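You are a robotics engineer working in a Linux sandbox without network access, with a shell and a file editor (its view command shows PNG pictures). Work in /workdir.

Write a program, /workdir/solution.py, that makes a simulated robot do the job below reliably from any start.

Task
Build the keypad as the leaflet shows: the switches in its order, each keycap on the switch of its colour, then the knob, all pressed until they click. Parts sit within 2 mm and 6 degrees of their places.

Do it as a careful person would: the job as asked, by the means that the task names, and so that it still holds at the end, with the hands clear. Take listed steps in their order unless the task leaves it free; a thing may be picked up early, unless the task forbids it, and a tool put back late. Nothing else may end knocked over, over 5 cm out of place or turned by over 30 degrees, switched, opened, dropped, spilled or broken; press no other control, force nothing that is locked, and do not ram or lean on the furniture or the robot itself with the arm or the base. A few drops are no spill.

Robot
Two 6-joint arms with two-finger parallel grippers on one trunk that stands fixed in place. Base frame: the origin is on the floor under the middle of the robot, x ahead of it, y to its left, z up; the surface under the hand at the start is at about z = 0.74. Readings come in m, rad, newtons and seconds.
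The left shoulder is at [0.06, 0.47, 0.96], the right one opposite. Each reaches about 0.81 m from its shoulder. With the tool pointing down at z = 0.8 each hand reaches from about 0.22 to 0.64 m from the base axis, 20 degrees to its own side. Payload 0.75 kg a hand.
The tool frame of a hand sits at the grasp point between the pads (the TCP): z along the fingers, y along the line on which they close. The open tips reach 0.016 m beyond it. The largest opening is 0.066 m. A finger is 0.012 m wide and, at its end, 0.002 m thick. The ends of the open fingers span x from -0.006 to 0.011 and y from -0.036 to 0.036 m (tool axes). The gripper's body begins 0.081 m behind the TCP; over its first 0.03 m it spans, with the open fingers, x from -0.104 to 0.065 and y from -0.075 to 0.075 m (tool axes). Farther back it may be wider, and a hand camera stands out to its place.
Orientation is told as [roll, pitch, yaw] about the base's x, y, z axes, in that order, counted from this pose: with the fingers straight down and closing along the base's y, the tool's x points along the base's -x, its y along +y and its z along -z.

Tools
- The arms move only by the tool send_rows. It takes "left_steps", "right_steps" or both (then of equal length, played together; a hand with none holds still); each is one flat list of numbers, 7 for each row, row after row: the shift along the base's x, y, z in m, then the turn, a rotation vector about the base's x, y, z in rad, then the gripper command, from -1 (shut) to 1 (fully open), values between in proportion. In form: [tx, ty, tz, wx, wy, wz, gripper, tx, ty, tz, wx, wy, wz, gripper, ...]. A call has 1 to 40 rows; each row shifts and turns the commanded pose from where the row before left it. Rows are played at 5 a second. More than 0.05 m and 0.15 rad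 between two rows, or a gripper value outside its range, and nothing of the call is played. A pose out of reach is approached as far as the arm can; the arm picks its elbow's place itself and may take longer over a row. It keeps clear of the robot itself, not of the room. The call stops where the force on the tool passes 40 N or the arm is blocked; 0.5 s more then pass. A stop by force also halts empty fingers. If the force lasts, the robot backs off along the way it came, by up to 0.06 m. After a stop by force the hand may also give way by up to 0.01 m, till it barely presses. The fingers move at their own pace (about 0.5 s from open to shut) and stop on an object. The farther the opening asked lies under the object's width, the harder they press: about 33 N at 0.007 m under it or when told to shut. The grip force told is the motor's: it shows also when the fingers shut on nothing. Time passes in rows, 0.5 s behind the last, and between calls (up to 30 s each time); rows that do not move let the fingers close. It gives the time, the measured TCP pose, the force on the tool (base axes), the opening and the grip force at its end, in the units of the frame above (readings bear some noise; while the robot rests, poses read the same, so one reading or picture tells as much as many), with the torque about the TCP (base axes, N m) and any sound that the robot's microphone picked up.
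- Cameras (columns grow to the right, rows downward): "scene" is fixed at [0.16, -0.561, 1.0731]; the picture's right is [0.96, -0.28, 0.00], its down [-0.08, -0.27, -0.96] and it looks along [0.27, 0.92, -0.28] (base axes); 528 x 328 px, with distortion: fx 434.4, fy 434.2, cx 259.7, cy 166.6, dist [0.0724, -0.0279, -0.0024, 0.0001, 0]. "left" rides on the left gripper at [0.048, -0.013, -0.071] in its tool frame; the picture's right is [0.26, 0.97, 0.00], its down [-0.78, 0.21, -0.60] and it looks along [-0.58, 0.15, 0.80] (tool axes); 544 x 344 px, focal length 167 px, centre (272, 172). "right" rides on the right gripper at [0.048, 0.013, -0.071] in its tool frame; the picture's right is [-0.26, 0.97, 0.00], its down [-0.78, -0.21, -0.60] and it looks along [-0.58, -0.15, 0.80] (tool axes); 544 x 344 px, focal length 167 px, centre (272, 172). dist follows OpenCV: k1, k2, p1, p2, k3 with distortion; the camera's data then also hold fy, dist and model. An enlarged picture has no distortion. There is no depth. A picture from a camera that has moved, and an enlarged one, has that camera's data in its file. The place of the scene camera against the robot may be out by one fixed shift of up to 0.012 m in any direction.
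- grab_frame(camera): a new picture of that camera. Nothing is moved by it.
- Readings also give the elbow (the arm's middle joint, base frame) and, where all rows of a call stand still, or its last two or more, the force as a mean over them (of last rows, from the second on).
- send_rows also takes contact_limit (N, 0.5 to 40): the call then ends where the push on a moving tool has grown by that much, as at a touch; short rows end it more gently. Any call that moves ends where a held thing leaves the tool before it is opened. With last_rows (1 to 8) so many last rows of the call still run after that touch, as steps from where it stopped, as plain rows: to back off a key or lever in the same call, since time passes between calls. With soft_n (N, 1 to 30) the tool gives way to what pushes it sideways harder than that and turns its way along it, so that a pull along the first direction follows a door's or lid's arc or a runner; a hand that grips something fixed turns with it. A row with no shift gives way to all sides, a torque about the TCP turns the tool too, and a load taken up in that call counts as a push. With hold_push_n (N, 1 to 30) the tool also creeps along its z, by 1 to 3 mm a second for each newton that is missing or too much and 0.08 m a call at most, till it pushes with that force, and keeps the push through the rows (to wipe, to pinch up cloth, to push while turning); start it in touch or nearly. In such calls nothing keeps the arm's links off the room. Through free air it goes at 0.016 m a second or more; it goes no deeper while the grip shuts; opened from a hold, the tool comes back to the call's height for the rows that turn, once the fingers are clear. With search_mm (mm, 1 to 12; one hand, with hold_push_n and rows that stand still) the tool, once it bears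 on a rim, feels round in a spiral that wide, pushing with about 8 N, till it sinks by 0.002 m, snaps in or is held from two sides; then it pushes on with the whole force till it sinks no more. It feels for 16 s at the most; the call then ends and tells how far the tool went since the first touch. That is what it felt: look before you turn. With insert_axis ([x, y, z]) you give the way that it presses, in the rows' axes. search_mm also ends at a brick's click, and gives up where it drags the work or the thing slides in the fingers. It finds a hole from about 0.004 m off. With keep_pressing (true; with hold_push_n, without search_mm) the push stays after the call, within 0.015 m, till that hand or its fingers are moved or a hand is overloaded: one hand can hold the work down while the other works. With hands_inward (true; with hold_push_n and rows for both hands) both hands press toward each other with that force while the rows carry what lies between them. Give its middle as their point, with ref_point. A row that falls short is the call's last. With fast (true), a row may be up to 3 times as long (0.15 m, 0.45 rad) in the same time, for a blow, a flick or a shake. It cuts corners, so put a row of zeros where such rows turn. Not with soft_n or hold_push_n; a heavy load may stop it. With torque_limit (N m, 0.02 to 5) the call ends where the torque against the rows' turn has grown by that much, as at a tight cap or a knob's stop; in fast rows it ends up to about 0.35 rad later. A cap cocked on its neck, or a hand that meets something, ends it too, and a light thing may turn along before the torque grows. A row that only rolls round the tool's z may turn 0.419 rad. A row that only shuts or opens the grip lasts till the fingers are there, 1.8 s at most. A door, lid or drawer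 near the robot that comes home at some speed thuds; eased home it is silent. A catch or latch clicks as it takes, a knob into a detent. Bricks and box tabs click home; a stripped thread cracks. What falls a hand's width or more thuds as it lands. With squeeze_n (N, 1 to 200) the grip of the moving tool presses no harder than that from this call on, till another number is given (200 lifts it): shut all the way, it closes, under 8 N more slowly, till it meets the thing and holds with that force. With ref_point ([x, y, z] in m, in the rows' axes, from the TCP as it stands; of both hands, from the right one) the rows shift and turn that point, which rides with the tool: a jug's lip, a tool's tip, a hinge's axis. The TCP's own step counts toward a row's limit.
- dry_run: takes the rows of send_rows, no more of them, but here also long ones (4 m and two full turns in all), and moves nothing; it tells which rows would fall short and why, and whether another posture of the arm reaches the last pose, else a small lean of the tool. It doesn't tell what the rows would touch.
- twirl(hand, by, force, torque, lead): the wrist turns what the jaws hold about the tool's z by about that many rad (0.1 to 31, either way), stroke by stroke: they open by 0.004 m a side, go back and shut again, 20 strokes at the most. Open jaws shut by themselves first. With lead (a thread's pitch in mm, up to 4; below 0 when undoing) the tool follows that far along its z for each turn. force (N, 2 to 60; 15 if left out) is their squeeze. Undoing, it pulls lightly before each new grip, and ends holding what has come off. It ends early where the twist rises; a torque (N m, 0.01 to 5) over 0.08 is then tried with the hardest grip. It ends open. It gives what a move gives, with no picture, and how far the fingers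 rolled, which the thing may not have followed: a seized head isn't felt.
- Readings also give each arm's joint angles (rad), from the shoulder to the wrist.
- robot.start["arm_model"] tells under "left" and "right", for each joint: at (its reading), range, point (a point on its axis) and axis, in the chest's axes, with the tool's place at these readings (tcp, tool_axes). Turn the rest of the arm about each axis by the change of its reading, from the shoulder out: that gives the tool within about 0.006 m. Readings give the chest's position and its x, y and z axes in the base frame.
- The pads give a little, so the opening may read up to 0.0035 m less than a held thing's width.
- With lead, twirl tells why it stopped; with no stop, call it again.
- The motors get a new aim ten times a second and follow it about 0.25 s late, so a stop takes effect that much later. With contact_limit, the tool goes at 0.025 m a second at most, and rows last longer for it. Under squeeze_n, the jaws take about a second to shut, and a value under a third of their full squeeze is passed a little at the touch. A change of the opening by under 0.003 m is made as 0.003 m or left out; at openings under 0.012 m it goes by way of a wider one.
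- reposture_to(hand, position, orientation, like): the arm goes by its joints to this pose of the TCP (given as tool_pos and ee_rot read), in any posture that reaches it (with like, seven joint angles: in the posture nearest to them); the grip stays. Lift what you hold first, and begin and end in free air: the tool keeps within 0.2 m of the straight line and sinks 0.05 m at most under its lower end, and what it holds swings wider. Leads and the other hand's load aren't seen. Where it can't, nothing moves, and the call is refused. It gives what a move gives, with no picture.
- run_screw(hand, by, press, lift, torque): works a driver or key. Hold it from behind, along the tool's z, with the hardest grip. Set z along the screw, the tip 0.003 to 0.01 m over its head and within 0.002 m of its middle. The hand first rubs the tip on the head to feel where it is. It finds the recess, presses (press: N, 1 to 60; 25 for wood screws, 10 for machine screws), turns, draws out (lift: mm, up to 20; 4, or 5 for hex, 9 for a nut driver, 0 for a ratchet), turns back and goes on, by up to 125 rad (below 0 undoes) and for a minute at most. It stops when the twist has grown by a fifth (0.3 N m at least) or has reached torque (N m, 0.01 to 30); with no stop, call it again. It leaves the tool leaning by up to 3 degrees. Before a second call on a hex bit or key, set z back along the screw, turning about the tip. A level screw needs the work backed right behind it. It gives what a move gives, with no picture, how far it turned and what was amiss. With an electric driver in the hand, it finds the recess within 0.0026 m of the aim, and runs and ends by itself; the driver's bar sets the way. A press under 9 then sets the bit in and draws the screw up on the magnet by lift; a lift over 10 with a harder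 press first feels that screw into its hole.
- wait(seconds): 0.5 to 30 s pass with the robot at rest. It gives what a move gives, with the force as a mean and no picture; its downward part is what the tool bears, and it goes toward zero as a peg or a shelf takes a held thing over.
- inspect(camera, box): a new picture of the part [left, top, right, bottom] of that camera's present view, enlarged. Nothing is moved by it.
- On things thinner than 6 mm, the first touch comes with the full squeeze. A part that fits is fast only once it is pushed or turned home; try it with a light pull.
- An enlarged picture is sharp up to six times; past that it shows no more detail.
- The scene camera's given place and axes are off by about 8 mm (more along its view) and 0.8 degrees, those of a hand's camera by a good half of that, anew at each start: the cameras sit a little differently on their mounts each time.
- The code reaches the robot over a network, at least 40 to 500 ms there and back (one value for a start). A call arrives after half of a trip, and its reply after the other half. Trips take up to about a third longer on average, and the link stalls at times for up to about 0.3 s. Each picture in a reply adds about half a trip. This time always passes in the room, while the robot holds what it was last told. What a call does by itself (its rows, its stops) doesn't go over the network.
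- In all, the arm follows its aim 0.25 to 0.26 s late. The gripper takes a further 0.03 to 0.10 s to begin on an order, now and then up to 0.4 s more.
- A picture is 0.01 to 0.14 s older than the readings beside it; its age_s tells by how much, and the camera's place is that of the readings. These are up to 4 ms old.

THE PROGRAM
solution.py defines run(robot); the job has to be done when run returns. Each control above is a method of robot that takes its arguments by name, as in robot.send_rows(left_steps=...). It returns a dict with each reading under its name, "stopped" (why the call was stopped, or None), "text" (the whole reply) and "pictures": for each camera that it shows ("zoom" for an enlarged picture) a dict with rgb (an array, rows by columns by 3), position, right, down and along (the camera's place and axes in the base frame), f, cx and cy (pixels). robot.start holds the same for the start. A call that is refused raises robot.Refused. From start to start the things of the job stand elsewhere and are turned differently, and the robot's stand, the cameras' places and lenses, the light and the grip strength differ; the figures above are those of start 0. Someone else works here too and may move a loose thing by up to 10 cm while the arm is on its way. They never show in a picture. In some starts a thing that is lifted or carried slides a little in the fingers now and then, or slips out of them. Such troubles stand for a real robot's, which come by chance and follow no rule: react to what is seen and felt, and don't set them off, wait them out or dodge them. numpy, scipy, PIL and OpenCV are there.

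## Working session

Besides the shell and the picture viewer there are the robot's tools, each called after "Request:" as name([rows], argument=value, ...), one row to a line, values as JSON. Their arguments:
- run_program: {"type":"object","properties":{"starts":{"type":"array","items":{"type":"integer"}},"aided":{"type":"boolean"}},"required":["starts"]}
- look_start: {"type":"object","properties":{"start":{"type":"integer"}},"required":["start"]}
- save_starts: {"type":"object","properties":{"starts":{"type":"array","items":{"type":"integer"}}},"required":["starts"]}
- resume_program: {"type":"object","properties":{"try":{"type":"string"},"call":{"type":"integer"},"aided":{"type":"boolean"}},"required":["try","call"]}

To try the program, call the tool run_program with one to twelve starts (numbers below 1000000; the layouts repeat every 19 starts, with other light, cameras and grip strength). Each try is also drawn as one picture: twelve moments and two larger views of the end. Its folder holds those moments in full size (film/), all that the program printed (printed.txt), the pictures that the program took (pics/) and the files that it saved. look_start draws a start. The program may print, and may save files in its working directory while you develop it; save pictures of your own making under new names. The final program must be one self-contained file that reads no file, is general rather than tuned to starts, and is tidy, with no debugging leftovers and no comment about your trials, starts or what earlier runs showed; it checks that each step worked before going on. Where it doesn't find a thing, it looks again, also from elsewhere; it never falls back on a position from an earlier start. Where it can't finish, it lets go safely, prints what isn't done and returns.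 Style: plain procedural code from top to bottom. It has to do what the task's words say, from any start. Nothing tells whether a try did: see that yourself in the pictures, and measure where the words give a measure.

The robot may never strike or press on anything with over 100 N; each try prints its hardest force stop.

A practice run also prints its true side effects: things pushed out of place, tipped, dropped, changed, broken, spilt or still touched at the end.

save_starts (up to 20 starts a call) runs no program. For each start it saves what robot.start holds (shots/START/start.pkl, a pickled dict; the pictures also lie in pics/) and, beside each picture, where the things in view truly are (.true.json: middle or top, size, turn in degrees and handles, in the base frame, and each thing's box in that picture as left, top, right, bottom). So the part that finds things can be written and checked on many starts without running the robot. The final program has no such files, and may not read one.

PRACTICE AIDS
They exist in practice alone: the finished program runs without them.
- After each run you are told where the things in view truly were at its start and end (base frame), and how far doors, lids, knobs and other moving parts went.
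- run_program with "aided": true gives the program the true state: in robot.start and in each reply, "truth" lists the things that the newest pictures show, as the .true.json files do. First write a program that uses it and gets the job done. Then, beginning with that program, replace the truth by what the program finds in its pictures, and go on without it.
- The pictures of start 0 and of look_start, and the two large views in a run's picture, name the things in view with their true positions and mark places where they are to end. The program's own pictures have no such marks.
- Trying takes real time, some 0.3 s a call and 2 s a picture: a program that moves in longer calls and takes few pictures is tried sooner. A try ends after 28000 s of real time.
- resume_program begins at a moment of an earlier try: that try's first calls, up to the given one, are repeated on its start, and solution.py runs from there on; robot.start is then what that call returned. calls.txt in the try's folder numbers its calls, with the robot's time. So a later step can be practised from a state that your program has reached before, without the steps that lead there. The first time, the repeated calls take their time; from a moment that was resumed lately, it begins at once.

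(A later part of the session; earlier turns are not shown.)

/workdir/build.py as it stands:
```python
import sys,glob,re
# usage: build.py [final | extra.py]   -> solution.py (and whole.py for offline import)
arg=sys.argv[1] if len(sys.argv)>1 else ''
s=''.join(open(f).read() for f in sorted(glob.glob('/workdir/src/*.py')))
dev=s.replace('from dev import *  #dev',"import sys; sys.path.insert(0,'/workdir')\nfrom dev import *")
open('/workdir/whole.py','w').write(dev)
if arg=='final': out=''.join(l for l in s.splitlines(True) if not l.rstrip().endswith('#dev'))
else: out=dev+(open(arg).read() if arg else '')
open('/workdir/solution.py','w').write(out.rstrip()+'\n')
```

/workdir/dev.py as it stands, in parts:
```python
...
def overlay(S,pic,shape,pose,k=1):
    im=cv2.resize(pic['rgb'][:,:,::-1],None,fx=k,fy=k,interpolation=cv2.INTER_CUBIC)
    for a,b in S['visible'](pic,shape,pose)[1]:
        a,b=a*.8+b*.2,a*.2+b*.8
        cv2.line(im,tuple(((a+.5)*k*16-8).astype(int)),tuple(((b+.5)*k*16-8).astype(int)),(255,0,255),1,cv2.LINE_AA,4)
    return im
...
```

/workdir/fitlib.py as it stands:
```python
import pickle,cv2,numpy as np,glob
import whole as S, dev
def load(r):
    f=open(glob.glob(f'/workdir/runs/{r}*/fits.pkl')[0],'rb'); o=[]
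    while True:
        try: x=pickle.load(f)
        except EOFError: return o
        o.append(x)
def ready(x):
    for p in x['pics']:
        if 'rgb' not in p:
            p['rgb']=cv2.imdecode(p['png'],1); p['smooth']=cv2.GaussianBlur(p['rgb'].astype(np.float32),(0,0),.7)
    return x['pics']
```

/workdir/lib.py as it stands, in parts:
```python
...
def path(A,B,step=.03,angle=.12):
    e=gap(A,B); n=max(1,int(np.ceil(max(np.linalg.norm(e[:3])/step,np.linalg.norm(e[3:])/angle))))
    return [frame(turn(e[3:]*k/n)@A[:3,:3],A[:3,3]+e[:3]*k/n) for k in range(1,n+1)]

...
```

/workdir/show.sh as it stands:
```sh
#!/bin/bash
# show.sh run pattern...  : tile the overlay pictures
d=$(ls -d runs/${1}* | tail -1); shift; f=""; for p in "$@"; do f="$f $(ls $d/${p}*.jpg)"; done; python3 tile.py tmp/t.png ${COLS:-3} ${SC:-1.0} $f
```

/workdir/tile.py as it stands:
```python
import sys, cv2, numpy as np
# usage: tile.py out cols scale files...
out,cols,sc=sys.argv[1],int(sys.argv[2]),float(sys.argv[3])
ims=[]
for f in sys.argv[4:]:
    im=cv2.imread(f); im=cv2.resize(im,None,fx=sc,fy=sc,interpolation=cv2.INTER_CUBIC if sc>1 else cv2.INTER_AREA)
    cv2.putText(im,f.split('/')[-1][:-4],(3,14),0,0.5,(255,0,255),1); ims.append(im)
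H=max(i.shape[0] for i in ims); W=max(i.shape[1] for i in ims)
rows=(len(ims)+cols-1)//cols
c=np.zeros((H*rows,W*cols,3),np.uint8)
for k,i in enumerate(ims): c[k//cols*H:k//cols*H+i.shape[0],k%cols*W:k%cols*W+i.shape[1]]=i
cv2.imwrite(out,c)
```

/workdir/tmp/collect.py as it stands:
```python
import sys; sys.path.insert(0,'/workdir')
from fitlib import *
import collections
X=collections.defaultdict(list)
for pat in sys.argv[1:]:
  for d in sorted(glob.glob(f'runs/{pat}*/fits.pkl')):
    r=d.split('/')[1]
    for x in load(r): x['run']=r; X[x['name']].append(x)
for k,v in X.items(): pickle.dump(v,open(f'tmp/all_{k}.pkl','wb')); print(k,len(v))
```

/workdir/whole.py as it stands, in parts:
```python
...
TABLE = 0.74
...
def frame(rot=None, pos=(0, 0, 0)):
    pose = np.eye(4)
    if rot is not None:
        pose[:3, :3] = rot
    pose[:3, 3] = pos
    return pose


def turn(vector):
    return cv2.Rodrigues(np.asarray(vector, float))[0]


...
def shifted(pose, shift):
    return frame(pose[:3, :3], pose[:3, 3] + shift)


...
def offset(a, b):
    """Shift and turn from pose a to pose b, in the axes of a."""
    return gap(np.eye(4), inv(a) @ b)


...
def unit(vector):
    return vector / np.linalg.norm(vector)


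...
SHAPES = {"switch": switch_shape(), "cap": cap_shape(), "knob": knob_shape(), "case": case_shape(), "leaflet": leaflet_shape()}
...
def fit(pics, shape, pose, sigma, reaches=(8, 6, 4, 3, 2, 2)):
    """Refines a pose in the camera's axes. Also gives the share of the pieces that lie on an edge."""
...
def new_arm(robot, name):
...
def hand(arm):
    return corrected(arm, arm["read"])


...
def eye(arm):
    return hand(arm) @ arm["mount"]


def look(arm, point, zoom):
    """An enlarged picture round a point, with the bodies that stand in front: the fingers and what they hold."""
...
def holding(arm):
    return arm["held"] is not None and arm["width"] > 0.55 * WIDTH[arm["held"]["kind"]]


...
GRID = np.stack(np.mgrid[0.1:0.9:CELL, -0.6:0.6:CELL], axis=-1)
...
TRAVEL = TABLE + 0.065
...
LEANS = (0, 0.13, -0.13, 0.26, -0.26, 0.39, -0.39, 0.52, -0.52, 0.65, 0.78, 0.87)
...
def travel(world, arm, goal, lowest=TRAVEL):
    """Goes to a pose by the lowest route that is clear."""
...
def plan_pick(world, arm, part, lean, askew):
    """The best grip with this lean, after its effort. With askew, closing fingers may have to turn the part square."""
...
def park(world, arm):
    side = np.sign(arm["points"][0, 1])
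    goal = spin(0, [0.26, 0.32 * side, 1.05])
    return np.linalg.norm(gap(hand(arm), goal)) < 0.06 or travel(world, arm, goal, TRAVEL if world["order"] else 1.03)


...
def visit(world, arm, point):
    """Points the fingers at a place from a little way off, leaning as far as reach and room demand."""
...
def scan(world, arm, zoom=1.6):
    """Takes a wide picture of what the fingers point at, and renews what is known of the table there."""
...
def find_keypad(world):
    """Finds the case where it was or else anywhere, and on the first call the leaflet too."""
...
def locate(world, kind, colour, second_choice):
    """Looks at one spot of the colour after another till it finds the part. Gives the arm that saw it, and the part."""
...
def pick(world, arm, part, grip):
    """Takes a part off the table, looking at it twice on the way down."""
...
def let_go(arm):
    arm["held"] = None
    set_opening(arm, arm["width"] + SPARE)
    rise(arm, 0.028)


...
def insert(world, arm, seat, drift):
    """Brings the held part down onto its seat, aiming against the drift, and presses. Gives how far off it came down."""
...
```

```bash
cd /workdir && cat > tmp/slide.py <<'E'
import glob,re,numpy as np
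np.set_printoptions(precision=2,suppress=True,linewidth=200)
num=lambda s:np.array([float(x) for x in re.findall(r'-?\d+\.?\d*(?:e-?\d+)?',s)])
rows=[]
for f in sorted(glob.glob('runs/02[4-8]*/dev.txt')):
    L=open(f).read().split('\n'); kind=None; prev=None; lean=0; q=0
    for i,l in enumerate(L):
        if l.startswith('LOCATE'): kind=l.split()[2]; prev=None
        if l.startswith('PICK'): lean=float(l.split('lean')[1].split()[0])
        if l.startswith('  before grip'): miss=num(l)[:3]
        if l.startswith('  fit sight_held'): q=num(l.split('vs guess')[0]).max()
        if l.startswith('  held'):
            h=num(l)[:7]
            if q>0.4:
                rows.append((f[5:17],i+1,kind,prev is None,lean,h,miss,None if prev is None else h-prev)); prev=h
        if l.startswith('  INSERT'): prev='x' ; prev=None; lean=-9
for k in('switch','cap','knob'):
    R=[r for r in rows if r[2]==k and r[3] and r[4]==0]
    A=np.array([np.r_[r[5][:6]+np.r_[r[6]*[1,0,1],0,0,0]*0] for r in R]); M=np.array([r[6] for r in R])
    print(k,len(R),'mean',A.mean(0),'sd',A.std(0),'z+miss',(A[:,2]+M[:,2]).mean(),(A[:,2]+M[:,2]).std())
    z=A[:,2]+M[:,2]
    for r,zz in zip(R,z):
        if abs(zz-np.median(z))>1.5 or abs(r[5][4])>5 or abs(r[5][0])>3: print('   first',r[0],r[1],r[5],r[6])
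    D=[r for r in rows if r[2]==k and not r[3]]
    for r in D:
        if np.abs(r[7][:3]).max()>1.0 or np.abs(r[7][3:6]).max()>3: print('   later',r[0],r[1],r[7])
E
python3 tmp/slide.py | head -70
```

```text
switch 120 mean [-0.35  0.11  0.55 -0.07  0.61  0.12] sd [0.77 0.16 0.86 0.19 0.72 0.19] z+miss 0.5803333333333335 0.6664319586841222
   first 027_start232 555 [ 3.14  0.09 -0.14 -0.16  0.21  0.04  0.01] [-1.12  0.78  0.88]
   first 027_start235 87 [-0.59 -0.14  4.27  0.01  2.37 -0.19  0.01] [-0.08 -0.66 -0.84]
   first 027_start237 117 [-1.89 -0.52  3.79 -0.05  1.85  0.18  0.01] [-0.17 -0.83  0.24]
   later 027_start235 97 [ 1.21  0.28 -1.87  0.08 -1.28 -0.04  0.  ]
   later 027_start235 123 [ 1.18  0.27 -1.66  0.12 -1.24 -0.29  0.  ]
   later 027_start237 197 [ 1.5   0.6  -2.27  0.15 -1.27  0.15  0.  ]
   later 027_start243 123 [ 2.18  0.45 -3.17 -0.18 -1.87  0.04  0.  ]
   later 027_start243 159 [ 2.19  0.46 -3.16 -0.05 -2.1  -0.12  0.  ]
   later 028_start251 243 [-1.24 -0.43  2.03 -0.05  1.26  0.12  0.  ]
   later 028_start251 252 [ 1.13  0.4  -1.83  0.09 -0.87 -0.02  0.  ]
   later 028_start251 261 [-1.15 -0.39  1.85 -0.04  0.88  0.07  0.  ]
   later 028_start251 398 [-1.27 -0.35  2.09  0.21  1.04  0.26  0.  ]
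   later 028_start251 407 [ 1.25  0.37 -2.05 -0.05 -0.85 -0.11  0.  ]
cap 99 mean [-0.05  0.16 -1.54 -0.1   0.25  0.01] sd [0.7  0.17 0.77 0.25 1.31 0.24] z+miss -1.392323232323232 0.6309890077046489
   first 027_start229 597 [-1.28  0.23 -4.62 -0.21 -1.32 -0.44  0.02] [0.26 0.48 0.78]
   first 027_start234 998 [-1.07  0.08 -2.47 -0.13 -0.59 -0.07  0.02] [ 0.34  0.05 -0.3 ]
   first 027_start243 853 [-0.07  0.35 -3.15 -0.49  0.4   0.07  0.02] [-0.07  0.01  0.  ]
   first 028_start263 538 [ 0.65  0.31 -3.42 -0.55 -1.1  -0.35  0.02] [-0.27  0.09  0.37]
   later 027_start232 648 [-0.01 -0.03 -0.55 -0.09  3.68  0.01  0.  ]
   later 027_start233 862 [ 1.06  0.22 -1.26  0.2  -1.54  0.25  0.  ]
   later 027_start234 1008 [-1.14 -0.1   0.89 -0.37  5.01  0.05  0.  ]
   later 027_start234 1017 [ 1.    0.1  -1.17  0.16 -1.59  0.09  0.  ]
   later 028_start247 537 [-0.62 -0.64  2.72 -0.02 -3.01 -0.45  0.  ]
   later 028_start249 832 [-0.19  0.   -0.13 -0.04  3.47  0.29  0.  ]
   later 028_start249 850 [-1.71 -0.25  2.14 -0.32  2.17  0.06  0.  ]
   later 028_start249 993 [-0.12 -0.04 -0.25 -0.26  3.36  0.2   0.  ]
   later 028_start249 1011 [ 1.4   0.23 -1.68  0.45 -2.13 -0.12  0.  ]
   later 028_start251 618 [-0.11 -0.02 -0.2  -0.07  3.26  0.38  0.  ]
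   later 028_start255 856 [-0.42 -0.3   1.08 -0.09 -0.42  0.    0.  ]
   later 028_start256 550 [-0.29 -0.35  1.12 -0.12 -0.62 -0.17  0.  ]
   later 028_start256 681 [-0.6  -0.57  2.01  0.   -0.73  0.    0.  ]
   later 028_start257 855 [ 0.75  0.52 -2.11 -0.36  3.22  0.03  0.  ]
   later 028_start263 612 [ 0.93  0.39 -1.63 -0.26 -2.64 -0.21  0.  ]
   later 028_start263 621 [-0.49 -0.28  1.21  0.04 -0.74 -0.57  0.  ]
   later 028_start263 750 [-0.29 -0.02  0.09  0.1   3.2   0.64  0.  ]
   later 028_start265 501 [-0.4  -0.31  1.22 -0.2  -2.87 -0.19  0.  ]
   later 028_start265 639 [-1.16 -0.08  1.33 -0.13  2.12 -0.02  0.  ]
   later 028_start266 766 [ 2.03  0.24 -2.63  0.23 -2.95  0.19  0.  ]
knob 20 mean [-0.53  0.12 -5.11  0.12  0.36  0.  ] sd [0.68 0.11 0.79 0.4  0.89 0.  ] z+miss -5.007 0.3679415714485116
   later 025_start207 1296 [ 1.23 -0.43 -3.31  0.3   1.14  0.    0.  ]
   later 028_start264 975 [ 0.55 -0.02 -1.7   0.15 -0.93 -0.    0.  ]
```

```bash
cd /workdir && ls runs/018_start0 runs/018_start0/film runs/018_start0/pics | head -60; sed -n 1,30p runs/018_start0/calls.txt | cut -c1-200; ls runs | tr '\n' ' '
```

```text
runs/018_start0:
001_fingers.jpg
002_switch.jpg
003_switch.jpg
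004_held.jpg
005_case.jpg
005_case1.jpg
006_case.jpg
006_case1.jpg
007_case.jpg
007_case1.jpg
008_check.jpg
009_switch.jpg
010_switch.jpg
011_case.jpg
011_case1.jpg
012_case.jpg
012_case1.jpg
013_case.jpg
013_case1.jpg
014_check.jpg
015_cap.jpg
016_cap.jpg
017_held.jpg
018_held.jpg
019_held.jpg
020_case.jpg
020_case1.jpg
021_case.jpg
021_case1.jpg
022_held.jpg
023_case.jpg
023_case1.jpg
024_check.jpg
025_cap.jpg
026_cap.jpg
027_held.jpg
028_held.jpg
029_held.jpg
030_case.jpg
030_case1.jpg
031_case.jpg
031_case1.jpg
032_held.jpg
033_case.jpg
033_case1.jpg
034_check.jpg
035_knob.jpg
036_knob.jpg
037_held.jpg
038_held.jpg
039_held.jpg
040_case.jpg
040_case1.jpg
041_case.jpg
041_case1.jpg
042_held.jpg
043_case.jpg
043_case1.jpg
044_check.jpg
1 0.1 s grab_frame
2 0.2 s grab_frame
3 3.8 s send_rows
4 6.1 s send_rows
5 6.2 s inspect
6 8.3 s send_rows
7 8.4 s inspect
8 10.1 s send_rows
9 10.2 s inspect
10 11.5 s send_rows
11 12.7 s send_rows
12 13.7 s send_rows
13 14.7 s send_rows
14 15.9 s send_rows
15 16.0 s inspect
16 18.8 s send_rows
17 22.2 s send_rows
18 22.3 s inspect
19 22.4 s inspect
20 24.1 s send_rows
21 25.3 s send_rows
22 26.5 s send_rows
23 26.6 s inspect
24 26.7 s inspect
25 27.8 s send_rows
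26 29.0 s send_rows
27 30.0 s send_rows
28 31.0 s send_rows
29 32.0 s send_rows
30 33.0 s send_rows
002_start1 003_start0 004_start0 005_start0 006_start0 007_start0 008_start0 008_start23 009_start0 010_start0 011_start0 012_start0 013_start0 014_start0 015_start0 016_start0 017_start0 018_start0 019_start0 020_start100 020_start101 020_start102 020_start103 020_start104 020_start108 020_start109 020_start112 021_start0 022_start0 023_start192 023_start195 023_start201 023_start203 024_start4 025_start192 025_start194 025_start195 025_start201 025_start203 025_start207 026_start194 027_start229 027_start231 027_start232 027_start233 027_start234 027_start235 027_start236 027_start237 027_start238 027_start240 027_start242 027_start243 028_start247 028_start249 028_start251 028_start255 028_start256 028_start257 028_start260 028_start261 028_start263 028_start264 028_start265 028_start266 
```

```bash
cd /workdir && ./show.sh 018 003 004 009 010 && head -30 runs/018_start0/dev.txt | cut -c1-200; grep -n "left the tool\|w 0.0" runs/018_start0/dev.txt | head -5 | cut -c1-150; grep -n "held \|before grip" runs/018_start0/dev.txt
```

```text
      sweep<run r t3.8 at [ 249.3 -297.2 1058.9] lag [ 0.36  5.    8.98  0.61 -0.11 -0.32] F [2.6 3.4 2.1] w 66.0
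      sweep<run l t6.1 at [417.9 301.6 830.4] lag [ 1.22  1.91  5.49  0.47 -0.67  0.04] F [1.1 0.5 2.7] w 39.9
calibrate left 1.0 [-3.26 -4.68  3.6  -0.01 -0.01  0.  ]
     [001]
      sweep<run_in l t8.3 at [420.2 288.9 790.8] lag [-6.68  1.01  2.38  0.76 -0.05 -0.32] F [-4.4  0.8  1.5] w 29.1
  run-in miss [-2.82  0.32 -0.79 -0.05  0.1  -0.11]
  sight switch 0.9 vs guess [ 1.64 -3.99  0.28 -0.55 -0.45 -1.11] tilt [0. 0. 0.] 0.0
     [002]
      sweep<run_in l t10.1 at [433.8 288.2 762.1] lag [-6.62  0.43  2.2   0.79 -0.14 -0.01] F [-4.4  1.3  1. ] w 29.1
  run-in miss [-0.17 -0.37 -0.46  0.04 -0.09  0.31]
  sight switch 0.87 vs guess [-0.42  0.62  0.38 -0.31 -0.27 -0.41] tilt [ 0.6  0.4 -0. ] -0.1
     [003]
      creep<creep_to l t11.5 at [436.1 290.7 755.1] lag [-6.35  0.95  1.56  0.73 -0.29  0.11] F [-6.2 -0.2  0.7] w 29.1
  creep 0.009 [ 0.07  0.66 -0.54] [0.29 0.03 0.83] [-6.2 -0.2  0.7]
      creep<creep_to l t12.7 at [437.4 291.5 750.1] lag [-6.41  1.73  1.02  0.79 -0.14  0.11] F [-4.4  1.7  2. ] w 29.1
  creep 0.004 [-0.39  0.68 -0.54] [0.35 0.18 0.83] [-4.4  1.7  2. ]
      creep<creep_to l t13.7 at [438.  290.9 748.8] lag [-6.7   1.62  1.68  0.79 -0.14  0.11] F [-5.2  1.8  2.8] w 29.1
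  creep 0.0015 [-0.22 -0.23  0.66] [0.35 0.18 0.83] [-5.2  1.8  2.8]
      creep<creep_to l t14.7 at [439.2 290.5 746.8] lag [-6.29  1.    1.85  0.68 -0.19  0.05] F [-4.6  1.4  2.7] w 29.1
  creep 0 [ 0.64 -0.38  0.16] [0.24 0.13 0.77] [-4.6  1.4  2.7]
      set_opening<pick l t15.9 at [440.4 290.  746.8] lag [-5.12  0.45  1.86  0.51 -0.08 -0.01] F [-5.31  1.6   1.79] w 14.4
before grip [-0.14  0.72 -1.97 -0.27 -0.03 -0.77]
  held switch 0.86 [ 0.04  0.17 -2.08 -0.12 -0.11  0.06] width 0.0144
     [004]
      sweep<rise l t18.8 at [440.9 291.4 799.5] lag [-6.7   2.83 -9.    1.42  0.89 -0.29] F [ 2.8 -0.5  0.1] w 0.0 !! ['stopped in row 9 (left hand): the held thing left the tool; the commanded pose i
      sweep<run_in l t22.2 at [387.3 169.4 784.6] lag [-3.05  1.87  0.11  1.56  0.21 -0.41] F [-3.9  4.   1.3] w 0.0
  run-in miss [-4.78  2.42 -8.95  1.97  1.03 -0.63]
  sight case 0.76 vs guess [-1.91 -3.24  0.53 -0.31  0.57 -0.99] tilt [ 0.9  0.7 -0. ] -0.5
     [005]
      sweep<run_in l t24.1 at [395.9 163.7 781.7] lag [-2.62  1.52  0.34  1.33 -0.08 -0.18] F [-4.1  4.1  1.9] w 0.0
25:      sweep<rise l t18.8 at [440.9 291.4 799.5] lag [-6.7   2.83 -9.    1.42  0.89 -0.29] F [ 2.8 -0.5  0.1] w 0.0 !! ['stopped in row 9 (left hand
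26:      sweep<run_in l t22.2 at [387.3 169.4 784.6] lag [-3.05  1.87  0.11  1.56  0.21 -0.41] F [-3.9  4.   1.3] w 0.0
30:      sweep<run_in l t24.1 at [395.9 163.7 781.7] lag [-2.62  1.52  0.34  1.33 -0.08 -0.18] F [-4.1  4.1  1.9] w 0.0
32:      creep<creep_to l t25.3 at [396.6 163.2 776.7] lag [-3.43  0.53  0.42  1.34  0.03 -0.3 ] F [-4.1  4.4  1.3] w 0.0
34:      creep<creep_to l t26.5 at [399.4 164.2 772.4] lag [-2.82  0.42  0.21  1.22 -0.07 -0.18] F [-4.3  3.   1.7] w 0.0
22:before grip [-0.14  0.72 -1.97 -0.27 -0.03 -0.77]
23:  held switch 0.86 [ 0.04  0.17 -2.08 -0.12 -0.11  0.06] width 0.0144
25:      sweep<rise l t18.8 at [440.9 291.4 799.5] lag [-6.7   2.83 -9.    1.42  0.89 -0.29] F [ 2.8 -0.5  0.1] w 0.0 !! ['stopped in row 9 (left hand): the held thing left the tool; the commanded pose is now the measured one']
95:before grip [ 12.22   8.66 -15.87   5.7   -4.56   1.26]
170:before grip [ 0.27  0.59 -2.16 -0.59  0.48  0.13]
171:  held cap 0.77 [ 0.43  0.28 -2.05 -0.58  0.57  0.37] width 0.0168
174:  held cap 0.73 [ 0.74  0.31 -2.37 -0.75 -0.03  0.18] width 0.0168
178:  held cap 0.78 [ 0.71  0.29 -2.3  -0.84 -0.14  0.17] width 0.0168
227:  held cap 0.77 [ 0.74  0.3  -2.36 -1.03  0.53  0.27] width 0.0168
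253:before grip [-0.64  0.73 -2.9  -0.25 -0.01  0.08]
254:  held cap 0.82 [-1.1   0.11 -1.92 -0.19 -0.4   0.55] width 0.0168
257:  held cap 0.82 [-0.96  0.1  -2.   -0.28 -0.78  0.59] width 0.0168
261:  held cap 0.84 [-0.96  0.14 -1.95 -0.29 -0.74  0.46] width 0.0168
310:  held cap 0.84 [-0.93  0.23 -1.94 -0.44  0.4   0.28] width 0.0168
336:before grip [-0.31  0.14 -5.26  0.2   0.16  0.22]
337:  held knob 0.79 [-0.46  0.17 -5.11  0.19  0.1  -0.  ] width 0.021
340:  held knob 0.83 [-0.49  0.2  -5.07  0.26  0.11 -0.  ] width 0.021
344:  held knob 0.89 [-0.43  0.22 -5.25  0.56  0.28  0.  ] width 0.021
393:  held knob 0.82 [-0.77  0.19 -4.04 -0.21  2.1   0.01] width 0.021
```

View /workdir/tmp/t.png

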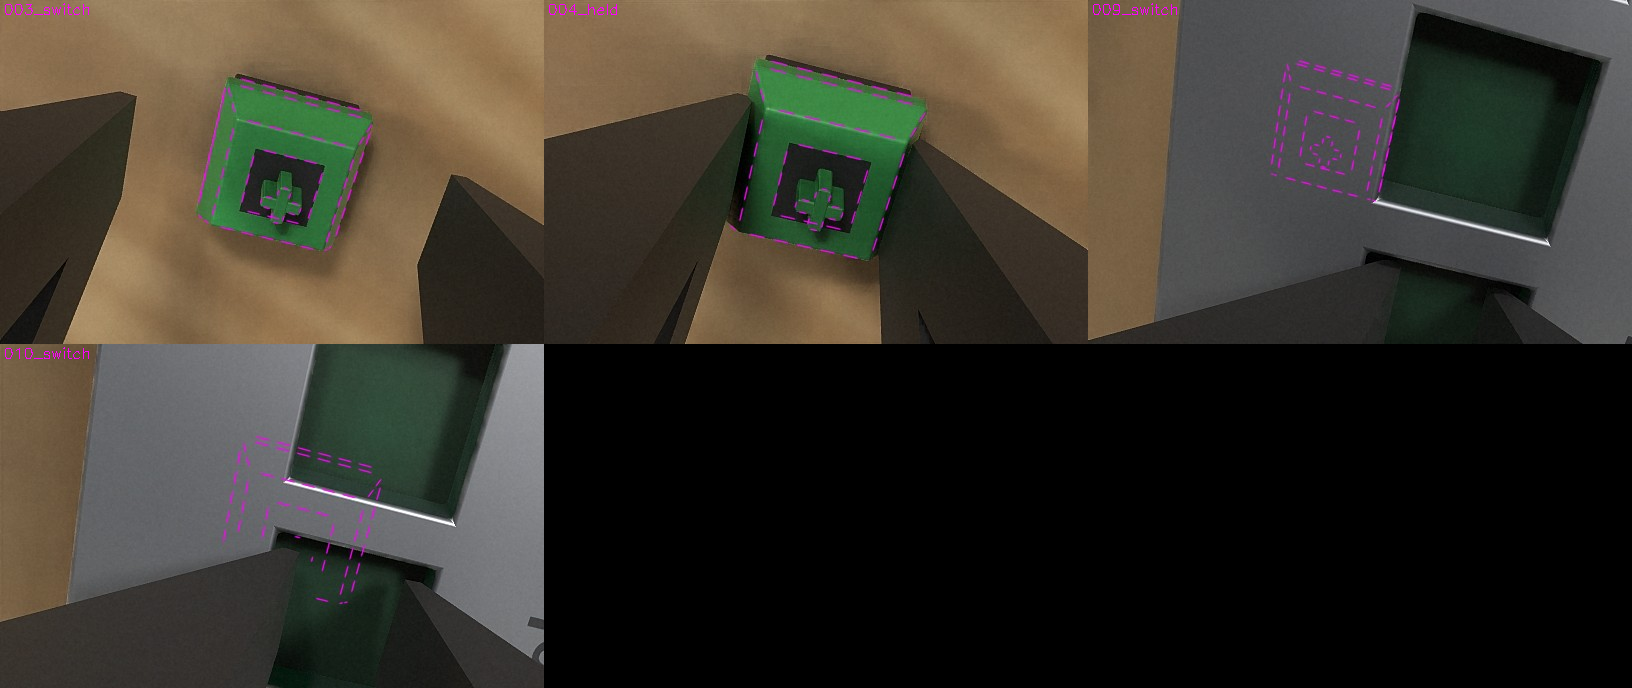

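```bash
cd /workdir && grep -A1 "fit sight_held" runs/028_start264/dev.txt | grep -v "^--" | paste - - | awk '{print}' | cut -c1-200 | sed -n 10,40p
```

```text
  fit sight_held [0.78 0.8  0.78 0.73] vs guess [ 0.92  0.93 -2.08 -0.24  0.19 -0.03] tilt [-3.5 -1.9  0. ] -3.5	     [073]
  fit sight_held [0.76 0.76 0.77 0.85] vs guess [-0.58 -0.27  3.66 -0.2   0.31 -0.07] tilt [-1.6 -2.4  0. ] -2.1	     [086]
  fit sight_held [0.87 0.86 0.87 0.87] vs guess [-1.09 -0.66  5.36  0.8  -0.42 -0.09] tilt [-3.3 -2.3  0. ] -1.3	     [090]
  fit sight_held [0.73 0.53 0.73 0.73] vs guess [-1.75 -2.02  3.02 -0.23  0.01 -0.23] tilt [-4.  -0.8  0. ] -1.7	     [097]
  fit sight_held [0.71 0.71 0.71 0.67] vs guess [-0.75 -0.82  2.23 -0.   -0.06 -0.09] tilt [-3.8 -1.8  0. ] -3.6	     [101]
  fit sight_held [0.76 0.76 0.76 0.76] vs guess [-1.93 -2.19  4.09  0.04 -0.22 -0.17] tilt [-2.9 -1.9  0. ] -2.5	     [108]
  fit sight_held [0.79 0.77 0.81 0.77] vs guess [-0.84 -0.87  2.55  0.16 -0.18 -0.08] tilt [-3.3 -2.1  0. ] -3.0	     [112]
  fit sight_held [0.73 0.73 0.73 0.73] vs guess [ 0.94  0.69 -3.09  0.23 -0.29 -0.06] tilt [-3.2 -2.2  0. ] -4.2	     [119]
  fit sight_held [0.77 0.77 0.77 0.74] vs guess [ 0.57  0.76 -1.61  0.67  0.05 -0.18] tilt [-3.5 -2.2  0. ] -3.0	     [123]
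  fit sight_held [0.29 0.29 0.31 0.3 ] vs guess [-0.55 -1.66 -1.1   0.9   0.27 -0.65] tilt [-3.6 -1.2  0. ] -2.0	     [130]
  fit sight_held [0.3  0.37 0.29 0.25] vs guess [-1.06 -1.53 -0.57 -1.    0.82 -0.09] tilt [-3.6 -1.2  0. ] -2.0	     [131]
  fit sight_held [0.29 0.33 0.27 0.31] vs guess [-0.8  -1.08 -0.68  0.61  0.06 -0.26] tilt [-3.6 -1.2  0. ] -2.0	     [132]
  fit sight_held [0.35 0.34 0.29 0.35] vs guess [-1.37 -2.53  1.2   1.04  0.17 -0.7 ] tilt [-3.6 -1.2  0. ] -2.0	     [133]
  fit sight_held [0.26 0.34 0.33 0.37] vs guess [-1.32 -2.53  1.18  0.92  0.13 -0.67] tilt [-3.6 -1.2  0. ] -2.0	     [134]
  fit sight_held [0.3  0.35 0.33 0.31] vs guess [-0.82 -1.14 -0.88  0.23  0.49 -0.3 ] tilt [-3.6 -1.2  0. ] -2.0	     [135]
  fit sight_held [0.5  0.49 0.51 0.49] vs guess [ 0.63  1.18  2.26 -0.11 -0.46 -0.41] tilt [-3.6 -1.3  0. ] -2.0	     [140]
  fit sight_held [0.56 0.56 0.56 0.48] vs guess [-0.75 -0.82 -2.16 -0.16 -0.14 -0.02] tilt [-3.1 -0.9  0. ] -3.0	     [144]
  fit sight_held [0.52 0.52 0.52 0.53] vs guess [ 1.49  1.47  3.71  1.83 -1.39 -0.04] tilt [-3.1 -0.9  0. ] -3.0	     [146]
  fit sight_held [0.53 0.55 0.51 0.43] vs guess [-0.69 -0.75 -1.75 -0.76  0.36  0.08] tilt [-3.1 -1.   0. ] -3.0	     [148]
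  fit sight_held [0.69 0.65 0.79 0.79] vs guess [-1.69 -2.49  2.74  1.11 -0.54  0.63] tilt [-3.2 -1.1  0. ] -4.9	     [155]
  fit sight_held [0.88 0.72 0.88 0.62] vs guess [-1.11 -1.13  1.96  0.26  0.14  0.11] tilt [-2.7 -0.9  0. ] -4.0	     [159]
  fit sight_held [0.94 0.94 0.82 0.94] vs guess [-2.62  0.49  4.83  0.01  0.45  0.  ] tilt [-4.  -1.6  0. ] -1.8	     [170]
  fit sight_held [0.95 0.55 0.85 0.85] vs guess [ 0.6  -0.02 -1.68  0.12 -0.93 -0.01] tilt [-4.1 -1.4  0. ] -0.9	     [174]
  fit sight_held [0.94 0.94 0.82 0.94] vs guess [ 0.    0.02  0.02  0.09 -0.07  0.  ] tilt [-4.1 -1.4  0. ] -1.4	     [176]
```

```bash
cd /workdir && cat > tmp/vw.py <<'E'
import sys; sys.path.insert(0,'/workdir')
from fitlib import *
X={x['n']:x for x in load(sys.argv[1])}
ims=[]
for n in map(int,sys.argv[2:]):
    x=X[n]; p=ready(x)[0]
    im=(255*(p['rgb'][:,:,::-1]/255.)**0.6).astype(np.uint8)
    ims.append(np.vstack([im,dev.overlay(vars(S),{**p,'rgb':im[:,:,::-1]},S.SHAPES[x['kind']],x['pose'])]))
cv2.imwrite('tmp/t.png',np.hstack(ims))
E
python3 tmp/vw.py 028_start264 130 140 159
```

```text
(no output)
```

View /workdir/tmp/t.png

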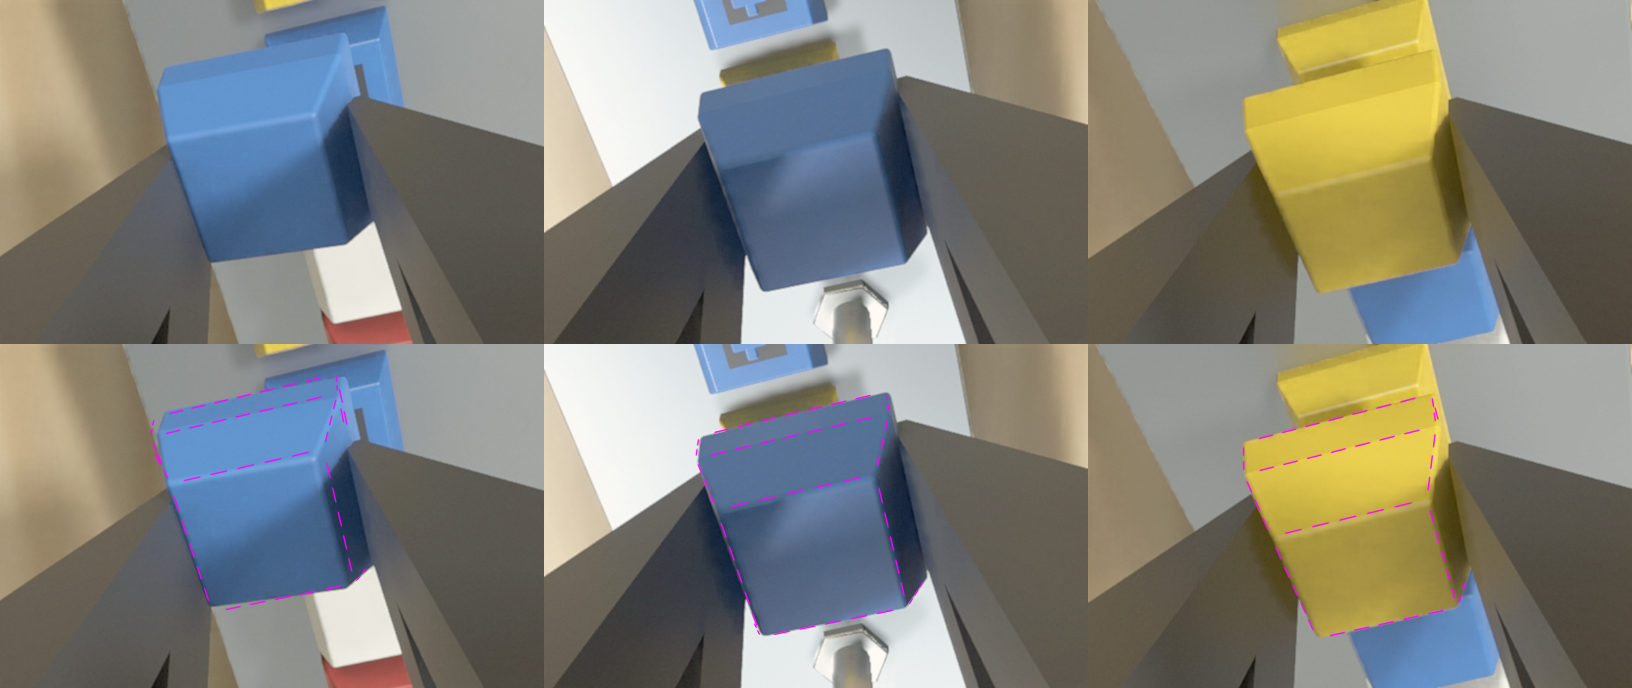

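```bash
cd /workdir && python3 build.py && python3 tmp/collect.py 027 028 && cat > tmp/capq.py <<'E'
import sys; sys.path.insert(0,'/workdir')
from fitlib import *
X=[x for x in pickle.load(open('tmp/all_sight_held.pkl','rb')) if x['kind']=='cap']
q=np.array([x['quality'] for x in X]); print(len(X),np.percentile(q,[0,2,5,10,25,50,75]))
rng=np.random.default_rng(0)
for x in sorted(X,key=lambda x:x['quality'])[:24]:
    pics=ready(x); best=[]
    for k in range(60):
        g=x['pose']@S.frame(S.turn(rng.normal(0,[.005,.03,.005])),rng.normal(0,[.0005,.0002,.0005]))
        g=S.shifted(g,S.unit(g[:3,3])*rng.normal(0,.002))
        best.append(S.fit(pics,S.SHAPES['cap'],g,[.003]*3+[.01,.05,.01],(6,4,3,2,2)))
    p,qq=max(best,key=lambda b:b[1])
    print(x['run'],x['n'],x['colour'],round(x['quality'],2),round(qq,2),dev.fmt(S.offset(np.eye(4),x['arm']['mount']@x['pose'])),dev.fmt(S.offset(np.eye(4),x['arm']['mount']@p)))
E
python3 tmp/capq.py
```

```text
scan 824
read_leaflet 24
fingers 41
locate_case 56
identify 370
sight_part 581
sight_held 724
sight_keypad 1191
sight_seated 326
288 [0.31 0.44 0.52 0.54 0.61 0.68 0.73]
028_start264 130 blue 0.31 0.54 [-0.88 -0.64 -5.31  0.69 -0.63 -0.65] [-0.85 -0.72 -5.46  1.35 -0.46 -2.56]
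028_start264 132 blue 0.33 0.42 [-2.72  0.38 -0.43  0.37 -0.49 -0.27] [-0.92 -0.67 -5.23  1.15 -0.66 -1.8 ]
028_start264 135 blue 0.35 0.43 [-2.78  0.37 -0.63  0.54  0.05 -0.3 ] [-1.86  0.19 -2.55  1.42 -1.45 -2.07]
028_start264 133 blue 0.35 0.55 [-0.93 -0.65 -5.21  0.67 -0.8  -0.7 ] [-0.93 -0.73 -5.24  1.34 -0.54 -2.29]
028_start264 134 blue 0.37 0.47 [-0.9  -0.69 -5.22  0.58 -0.72 -0.68] [-0.96 -0.67 -5.24  1.24 -0.38 -2.02]
028_start264 131 blue 0.37 0.38 [-3.24  0.4  -0.33  0.19  1.28 -0.09] [-3.45  0.56  0.44  0.11  0.37  0.13]
028_start249 182 blue 0.46 0.6 [ 0.37  0.48 -3.78  0.09  1.21 -0.02] [-0.89  0.23 -1.63 -0.31 -1.03 -0.21]
027_start242 89 green 0.48 0.57 [ 0.03  0.09 -2.2  -0.64  2.79  0.08] [ 0.1   0.19 -2.44 -0.14  3.57 -0.07]
027_start229 103 green 0.51 0.55 [-1.28  0.23 -4.62 -0.21 -1.32 -0.44] [-1.32  0.14 -4.49 -0.73 -1.55 -0.91]
027_start234 178 yellow 0.51 0.64 [-1.21  0.08 -2.75 -0.34  2.83  0.07] [-1.16  0.06 -2.36 -0.   -0.39  0.15]
028_start264 140 blue 0.51 0.65 [ 0.85 -0.33 -0.63  0.45  0.14 -0.41] [ 0.84 -0.25 -0.58  0.7   0.03 -0.76]
028_start247 97 red 0.51 0.56 [-0.57  0.13 -1.5  -0.82  2.96  0.19] [-0.71  0.01 -1.25 -1.45  3.04  0.36]
027_start242 87 green 0.51 0.58 [ 0.09  0.12 -2.22 -0.45  2.26 -0.  ] [ 0.11  0.09 -1.91 -0.82 -0.01 -0.61]
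028_start266 108 red 0.51 0.63 [-0.78  0.12 -1.6  -0.4   3.59  0.37] [-0.33  0.32 -2.36  0.33  3.34  0.27]
027_start240 125 white 0.51 0.77 [-0.59  0.35 -0.64 -0.13  1.3  -0.34] [-0.62  0.01 -0.14 -0.93 -1.77 -0.1 ]
028_start263 96 green 0.52 0.54 [  1.26   0.33  -3.39   0.11 -13.91  -0.34] [  1.32   0.36  -3.54   0.25 -13.8   -0.38]
028_start266 112 red 0.52 0.63 [-0.64  0.14 -1.75 -0.43  3.41  0.3 ] [-0.58  0.12 -1.13 -0.36 -0.88 -0.24]
028_start247 82 green 0.52 0.59 [-0.6   0.25 -1.55 -0.49  3.26  0.25] [-0.7   0.09 -1.34 -1.25  3.23  0.4 ]
028_start264 146 blue 0.53 0.64 [ 1.07 -0.31 -1.27  0.89  2.37 -0.48] [ 0.73 -0.07 -0.46  1.51  0.17 -0.44]
027_start235 110 green 0.53 0.59 [ 0.72  0.27 -1.62  0.44  1.64  0.14] [ 0.78  0.29 -1.65  0.66  1.3   0.01]
028_start247 125 blue 0.53 0.58 [-0.27  0.13 -0.85 -0.84  2.34  0.23] [-0.25 -0.03 -0.33 -1.67 -1.42 -0.33]
027_start235 130 red 0.53 0.54 [ 0.15  0.28 -2.26 -0.15  2.61  0.03] [ 0.06  0.25 -2.09 -0.29  2.69  0.03]
027_start243 117 red 0.53 0.6 [-0.31  0.27 -1.67 -0.96 -1.26  0.16] [-0.54  0.08 -1.68 -2.07  1.57  0.43]
028_start247 101 red 0.53 0.6 [-1.81 -0.68  1.88 -1.53  0.71  0.1 ] [-1.78 -0.79  2.39 -1.48 -2.97 -0.52]
```

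```bash
cd /workdir && n=$(grep -n "\[130\]" runs/028_start264/dev.txt | cut -d: -f1); sed -n $((n-26)),$((n+2))p runs/028_start264/dev.txt | cut -c1-200; python3 tmp/vw.py 028_start264 128 129 130
```

```text
LOCATE blue cap
  travel right 0.065 [4, 4, 1]
      sweep<travel r t537.3 at [ 495.2 -206.5  889.1] lag [ -2.83   1.12 -13.32  -0.29   1.57   0.32] F [ 4.77  2.66 -1.34] w 65.8
  scan [126] right blue(503,-209) yellow(480,-13) | all 4
  fit identify [0.16 0.17 0.45 0.17 0.16 0.24 0.2  0.65 0.64 0.26] vs guess [ 0.72  0.18  1.36 -0.48 -0.74  6.71] tilt [-3.7 -1.9  0. ] -2.9
     [127]
  PART blue cap [ 501.29 -207.61] 43
PICK right direct lean 0.0 twist 0 cost 0.0 0.0 radius 0.513
  travel right 0.065 [0, 3, 1]
      sweep<travel r t539.9 at [ 492.5 -226.2  805.1] lag [-4.38  4.87  0.84  0.78  0.38  0.04] F [0.7 1.2 1.4] w 29.8
      sweep<run_in r t541.5 at [ 496.2 -225.6  789.8] lag [-6.32 -2.4  -1.12  0.22  1.41  0.05] F [-6.8 -3.7  0.7] w 29.8
  fit sight_part [0.92 0.91 0.92 0.92] vs guess [-0.22 -3.6   2.24  0.13 -0.07 -0.73] tilt [-3.3 -1.2  0. ] -4.2
     [128]
      sweep<run_in r t543.7 at [ 500.4 -217.   758.1] lag [-6.18 -3.54 -1.87  0.18  1.04  0.06] F [-5.6 -3.1  1.7] w 29.8
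  fit sight_part [0.79 0.79 0.79 0.79] vs guess [ 1.15 -0.25 -2.05  0.17  0.1  -0.12] tilt [-3.4 -1.1  0. ] -1.8
     [129]
      creep<<genexpr> r t545.5 at [ 501.4 -214.4  750.4] lag [-6.11 -3.52 -2.11  0.11  1.12  0.06] F [-6.5 -3.9  1.7] w 29.8
      creep<<genexpr> r t546.8 at [ 501.9 -212.   745.8] lag [-6.48 -2.85 -2.33  0.11  1.12  0.06] F [-5.8 -4.1  2.2] w 29.8
      creep<<genexpr> r t548.1 at [ 503.2 -211.1  742. ] lag [-6.   -2.98 -1.35  0.11  1.12 -0.05] F [-6.7 -3.5  1.5] w 29.8
  before grip [ 0.27 -0.43  0.98] [-6.7 -3.5  1.5]
      set_opening<pick r t549.4 at [ 503.5 -210.8  742. ] lag [-5.67 -2.76 -1.36  0.19  1.04 -0.05] F [-6.08 -3.55  1.76] w 16.6
      sweep<rise r t551.4 at [ 503.2 -210.3  770.8] lag [ -9.42  -3.79 -15.3   -0.2    2.14  -0.01] F [ 0.8 -0.2 -3.1] w 15.7
  travel right 0.065 [6, 4, 1]
      sweep<travel r t554.5 at [ 432.4 -141.   814.1] lag [ -3.85  -1.79 -10.31  -0.43   1.83  -0.65] F [ 5.93  4.85 -2.28] w 15.7
      sweep<run_in r t556.2 at [ 429.7 -137.5  798.4] lag [-4.25 -3.83 -1.42 -0.19  1.21 -0.03] F [-4.8 -4.6  1.8] w 15.7
  fit sight_held [0.29 0.29 0.31 0.3 ] vs guess [-0.55 -1.66 -1.1   0.9   0.27 -0.65] tilt [-3.6 -1.2  0. ] -2.0
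     [130]
  held [-0.88 -0.64 -5.31  0.69 -0.63 -0.65] width 0.0157
  travel right 0.065 [4, 1, 1]
```

View /workdir/tmp/t.png

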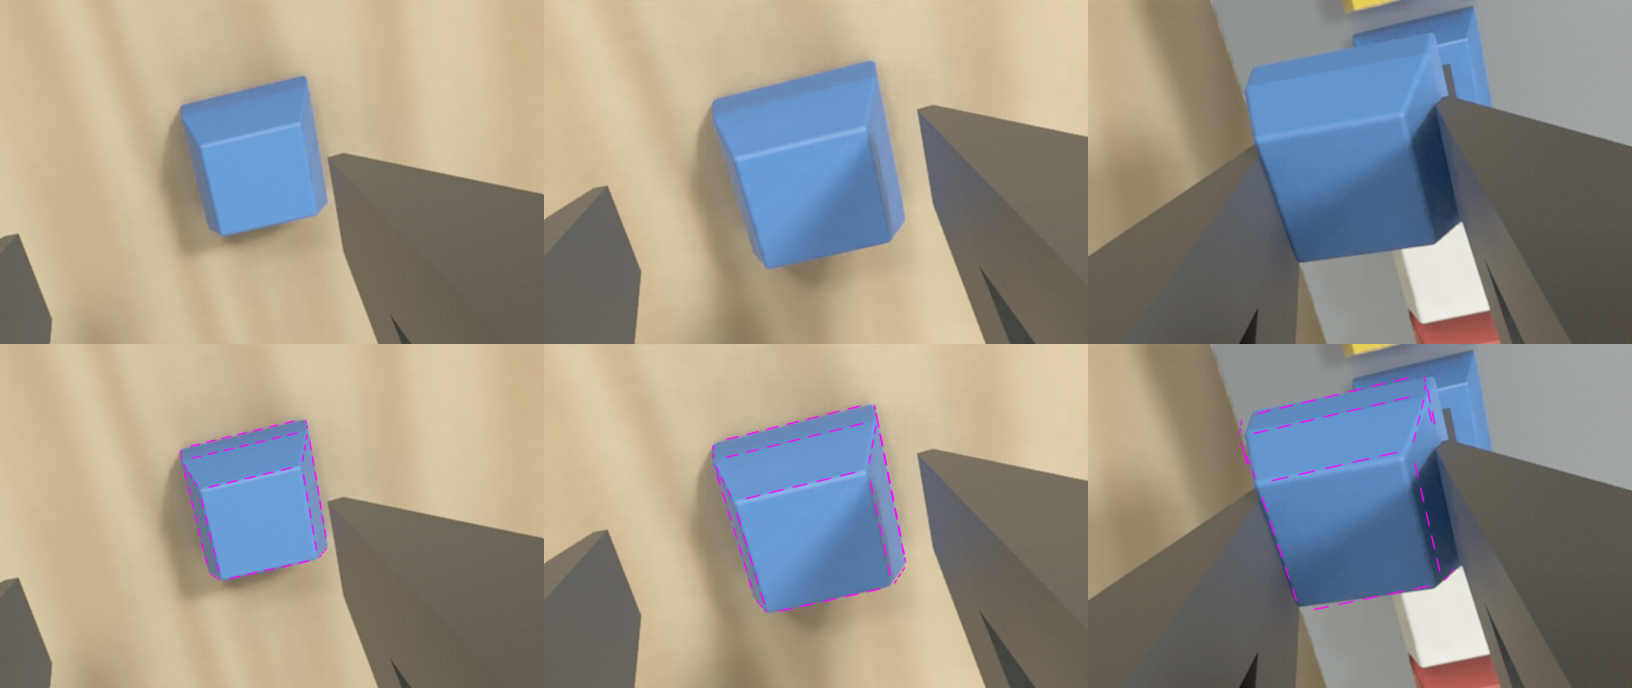

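```bash
cd /workdir && cat > tmp/wid.py <<'E'
import glob,re,numpy as np
n=0
for f in sorted(glob.glob('runs/02[2-8]*/dev.txt')):
    L=open(f).read().split('\n'); w0=None
    for i,l in enumerate(L):
        if l.startswith('LOCATE'): kind=l.split()[2]
        m=re.search(r' w (\d+\.\d)',l)
        if not m: continue
        w=float(m[1])
        if 'set_opening<pick' in l: w0=w; n+=1; continue
        if 'set_opening<let_go' in l: w0=None
        if w0 and abs(w-w0)>0.25: print(f[5:17],i+1,kind,w0,w,l.split()[0]); w0=w
print(n)
E
python3 tmp/wid.py | head -40
```

```text
025_start194 228 switch 14.4 66.0 sweep<travel
025_start194 246 switch 66.0 14.4 sweep<travel
025_start203 693 cap 16.6 17.0 press<insert
025_start203 1010 knob 20.5 19.7 press<insert
025_start203 1011 knob 19.7 19.4 press<insert
027_start229 593 cap 16.8 16.2 sweep<travel
027_start231 1124 cap 16.8 17.1 press<insert
027_start231 1127 cap 17.1 16.8 press<insert
028_start264 712 cap 16.6 15.7 sweep<rise
414
```

```bash
cd /workdir && cat > exp_drop.py <<'E'

rng = np.random.default_rng(5)
def drop_sweep(arm, poses, k):
    """the same as sweep, but the fingers open from row k on"""
    robot = arm["robot"]
    class R:
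        def send_rows(self, **kw):
            key = arm["name"] + "_steps"; rows = np.array(kw[key]).reshape(-1, 7)[:k + 2]
            rows[k:, 6] = (arm["width"] + 0.006) / 0.033 - 1
            r = robot.send_rows(**{key: [float(v) for v in rows.ravel()]})
            r = robot.send_rows(**{key: [0, 0, 0, 0, 0, 0, -1.0] * 3})
            r["stopped"] = "test"
            return r
    arm["robot"] = R(); _sweep(arm, poses); arm["robot"] = robot
_sweep = sweep
WANT = [None]
def sweep(arm, poses, **o):
    if WANT[0] and holding(arm) and sys._getframe(1).f_code.co_name == WANT[0]:
        WANT[0] = None
        k = int(rng.integers(0, max(1, len(poses) * 2 // 3)))
        drop_sweep(arm, poses, k)
        log("DROPPED", arm["held"]["colour"], arm["held"]["kind"], k, len(poses), hand(arm)[:3, 3] * 1000)
        return False
    return _sweep(arm, poses, **o)

def run(robot):
    arms = [new_arm(robot, name) for name in ("left", "right")]
    world = {"arms": arms, "main": None, "case": None, "leaflet": None, "order": None, "seated": [], "spots": [], "failed": [],
             "table": np.zeros(GRID.shape[:2], bool)}
    find_keypad(world)
    steps = [(kind, colour, place) for kind in ("switch", "cap") for place, colour in enumerate(world["order"])] + [("knob", "black", 0)]
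    for kind, colour, place in steps:
        arm, part = locate(world, kind, colour, False)
        if part is None: continue
        cost, grip = min((plan_pick(world, arm, part, lean, True) for lean in LEANS), key=lambda option: option[0])
        if not np.isfinite(cost) or not pick(world, arm, part, grip): continue
        WANT[0] = "travel"
        goal = frame(hand(arm)[:3, :3], (hand(arm)[:3, 3] + world["case"][:3, 3]) / 2); goal[2, 3] = TRAVEL
        travel(world, arm, goal); WANT[0] = None
        here = np.append(hand(arm)[:2, 3], TABLE)
        let_go(arm)
        if visit(world, arm, here):
            scan(world, arm)
            cv2.imwrite(f"drop_{kind}_{colour}.jpg", look(arm, here, 3.5)["rgb"][:, :, ::-1])
    for arm in arms: park(world, arm)
E
python3 build.py exp_drop.py
```

```text
(no output)
```

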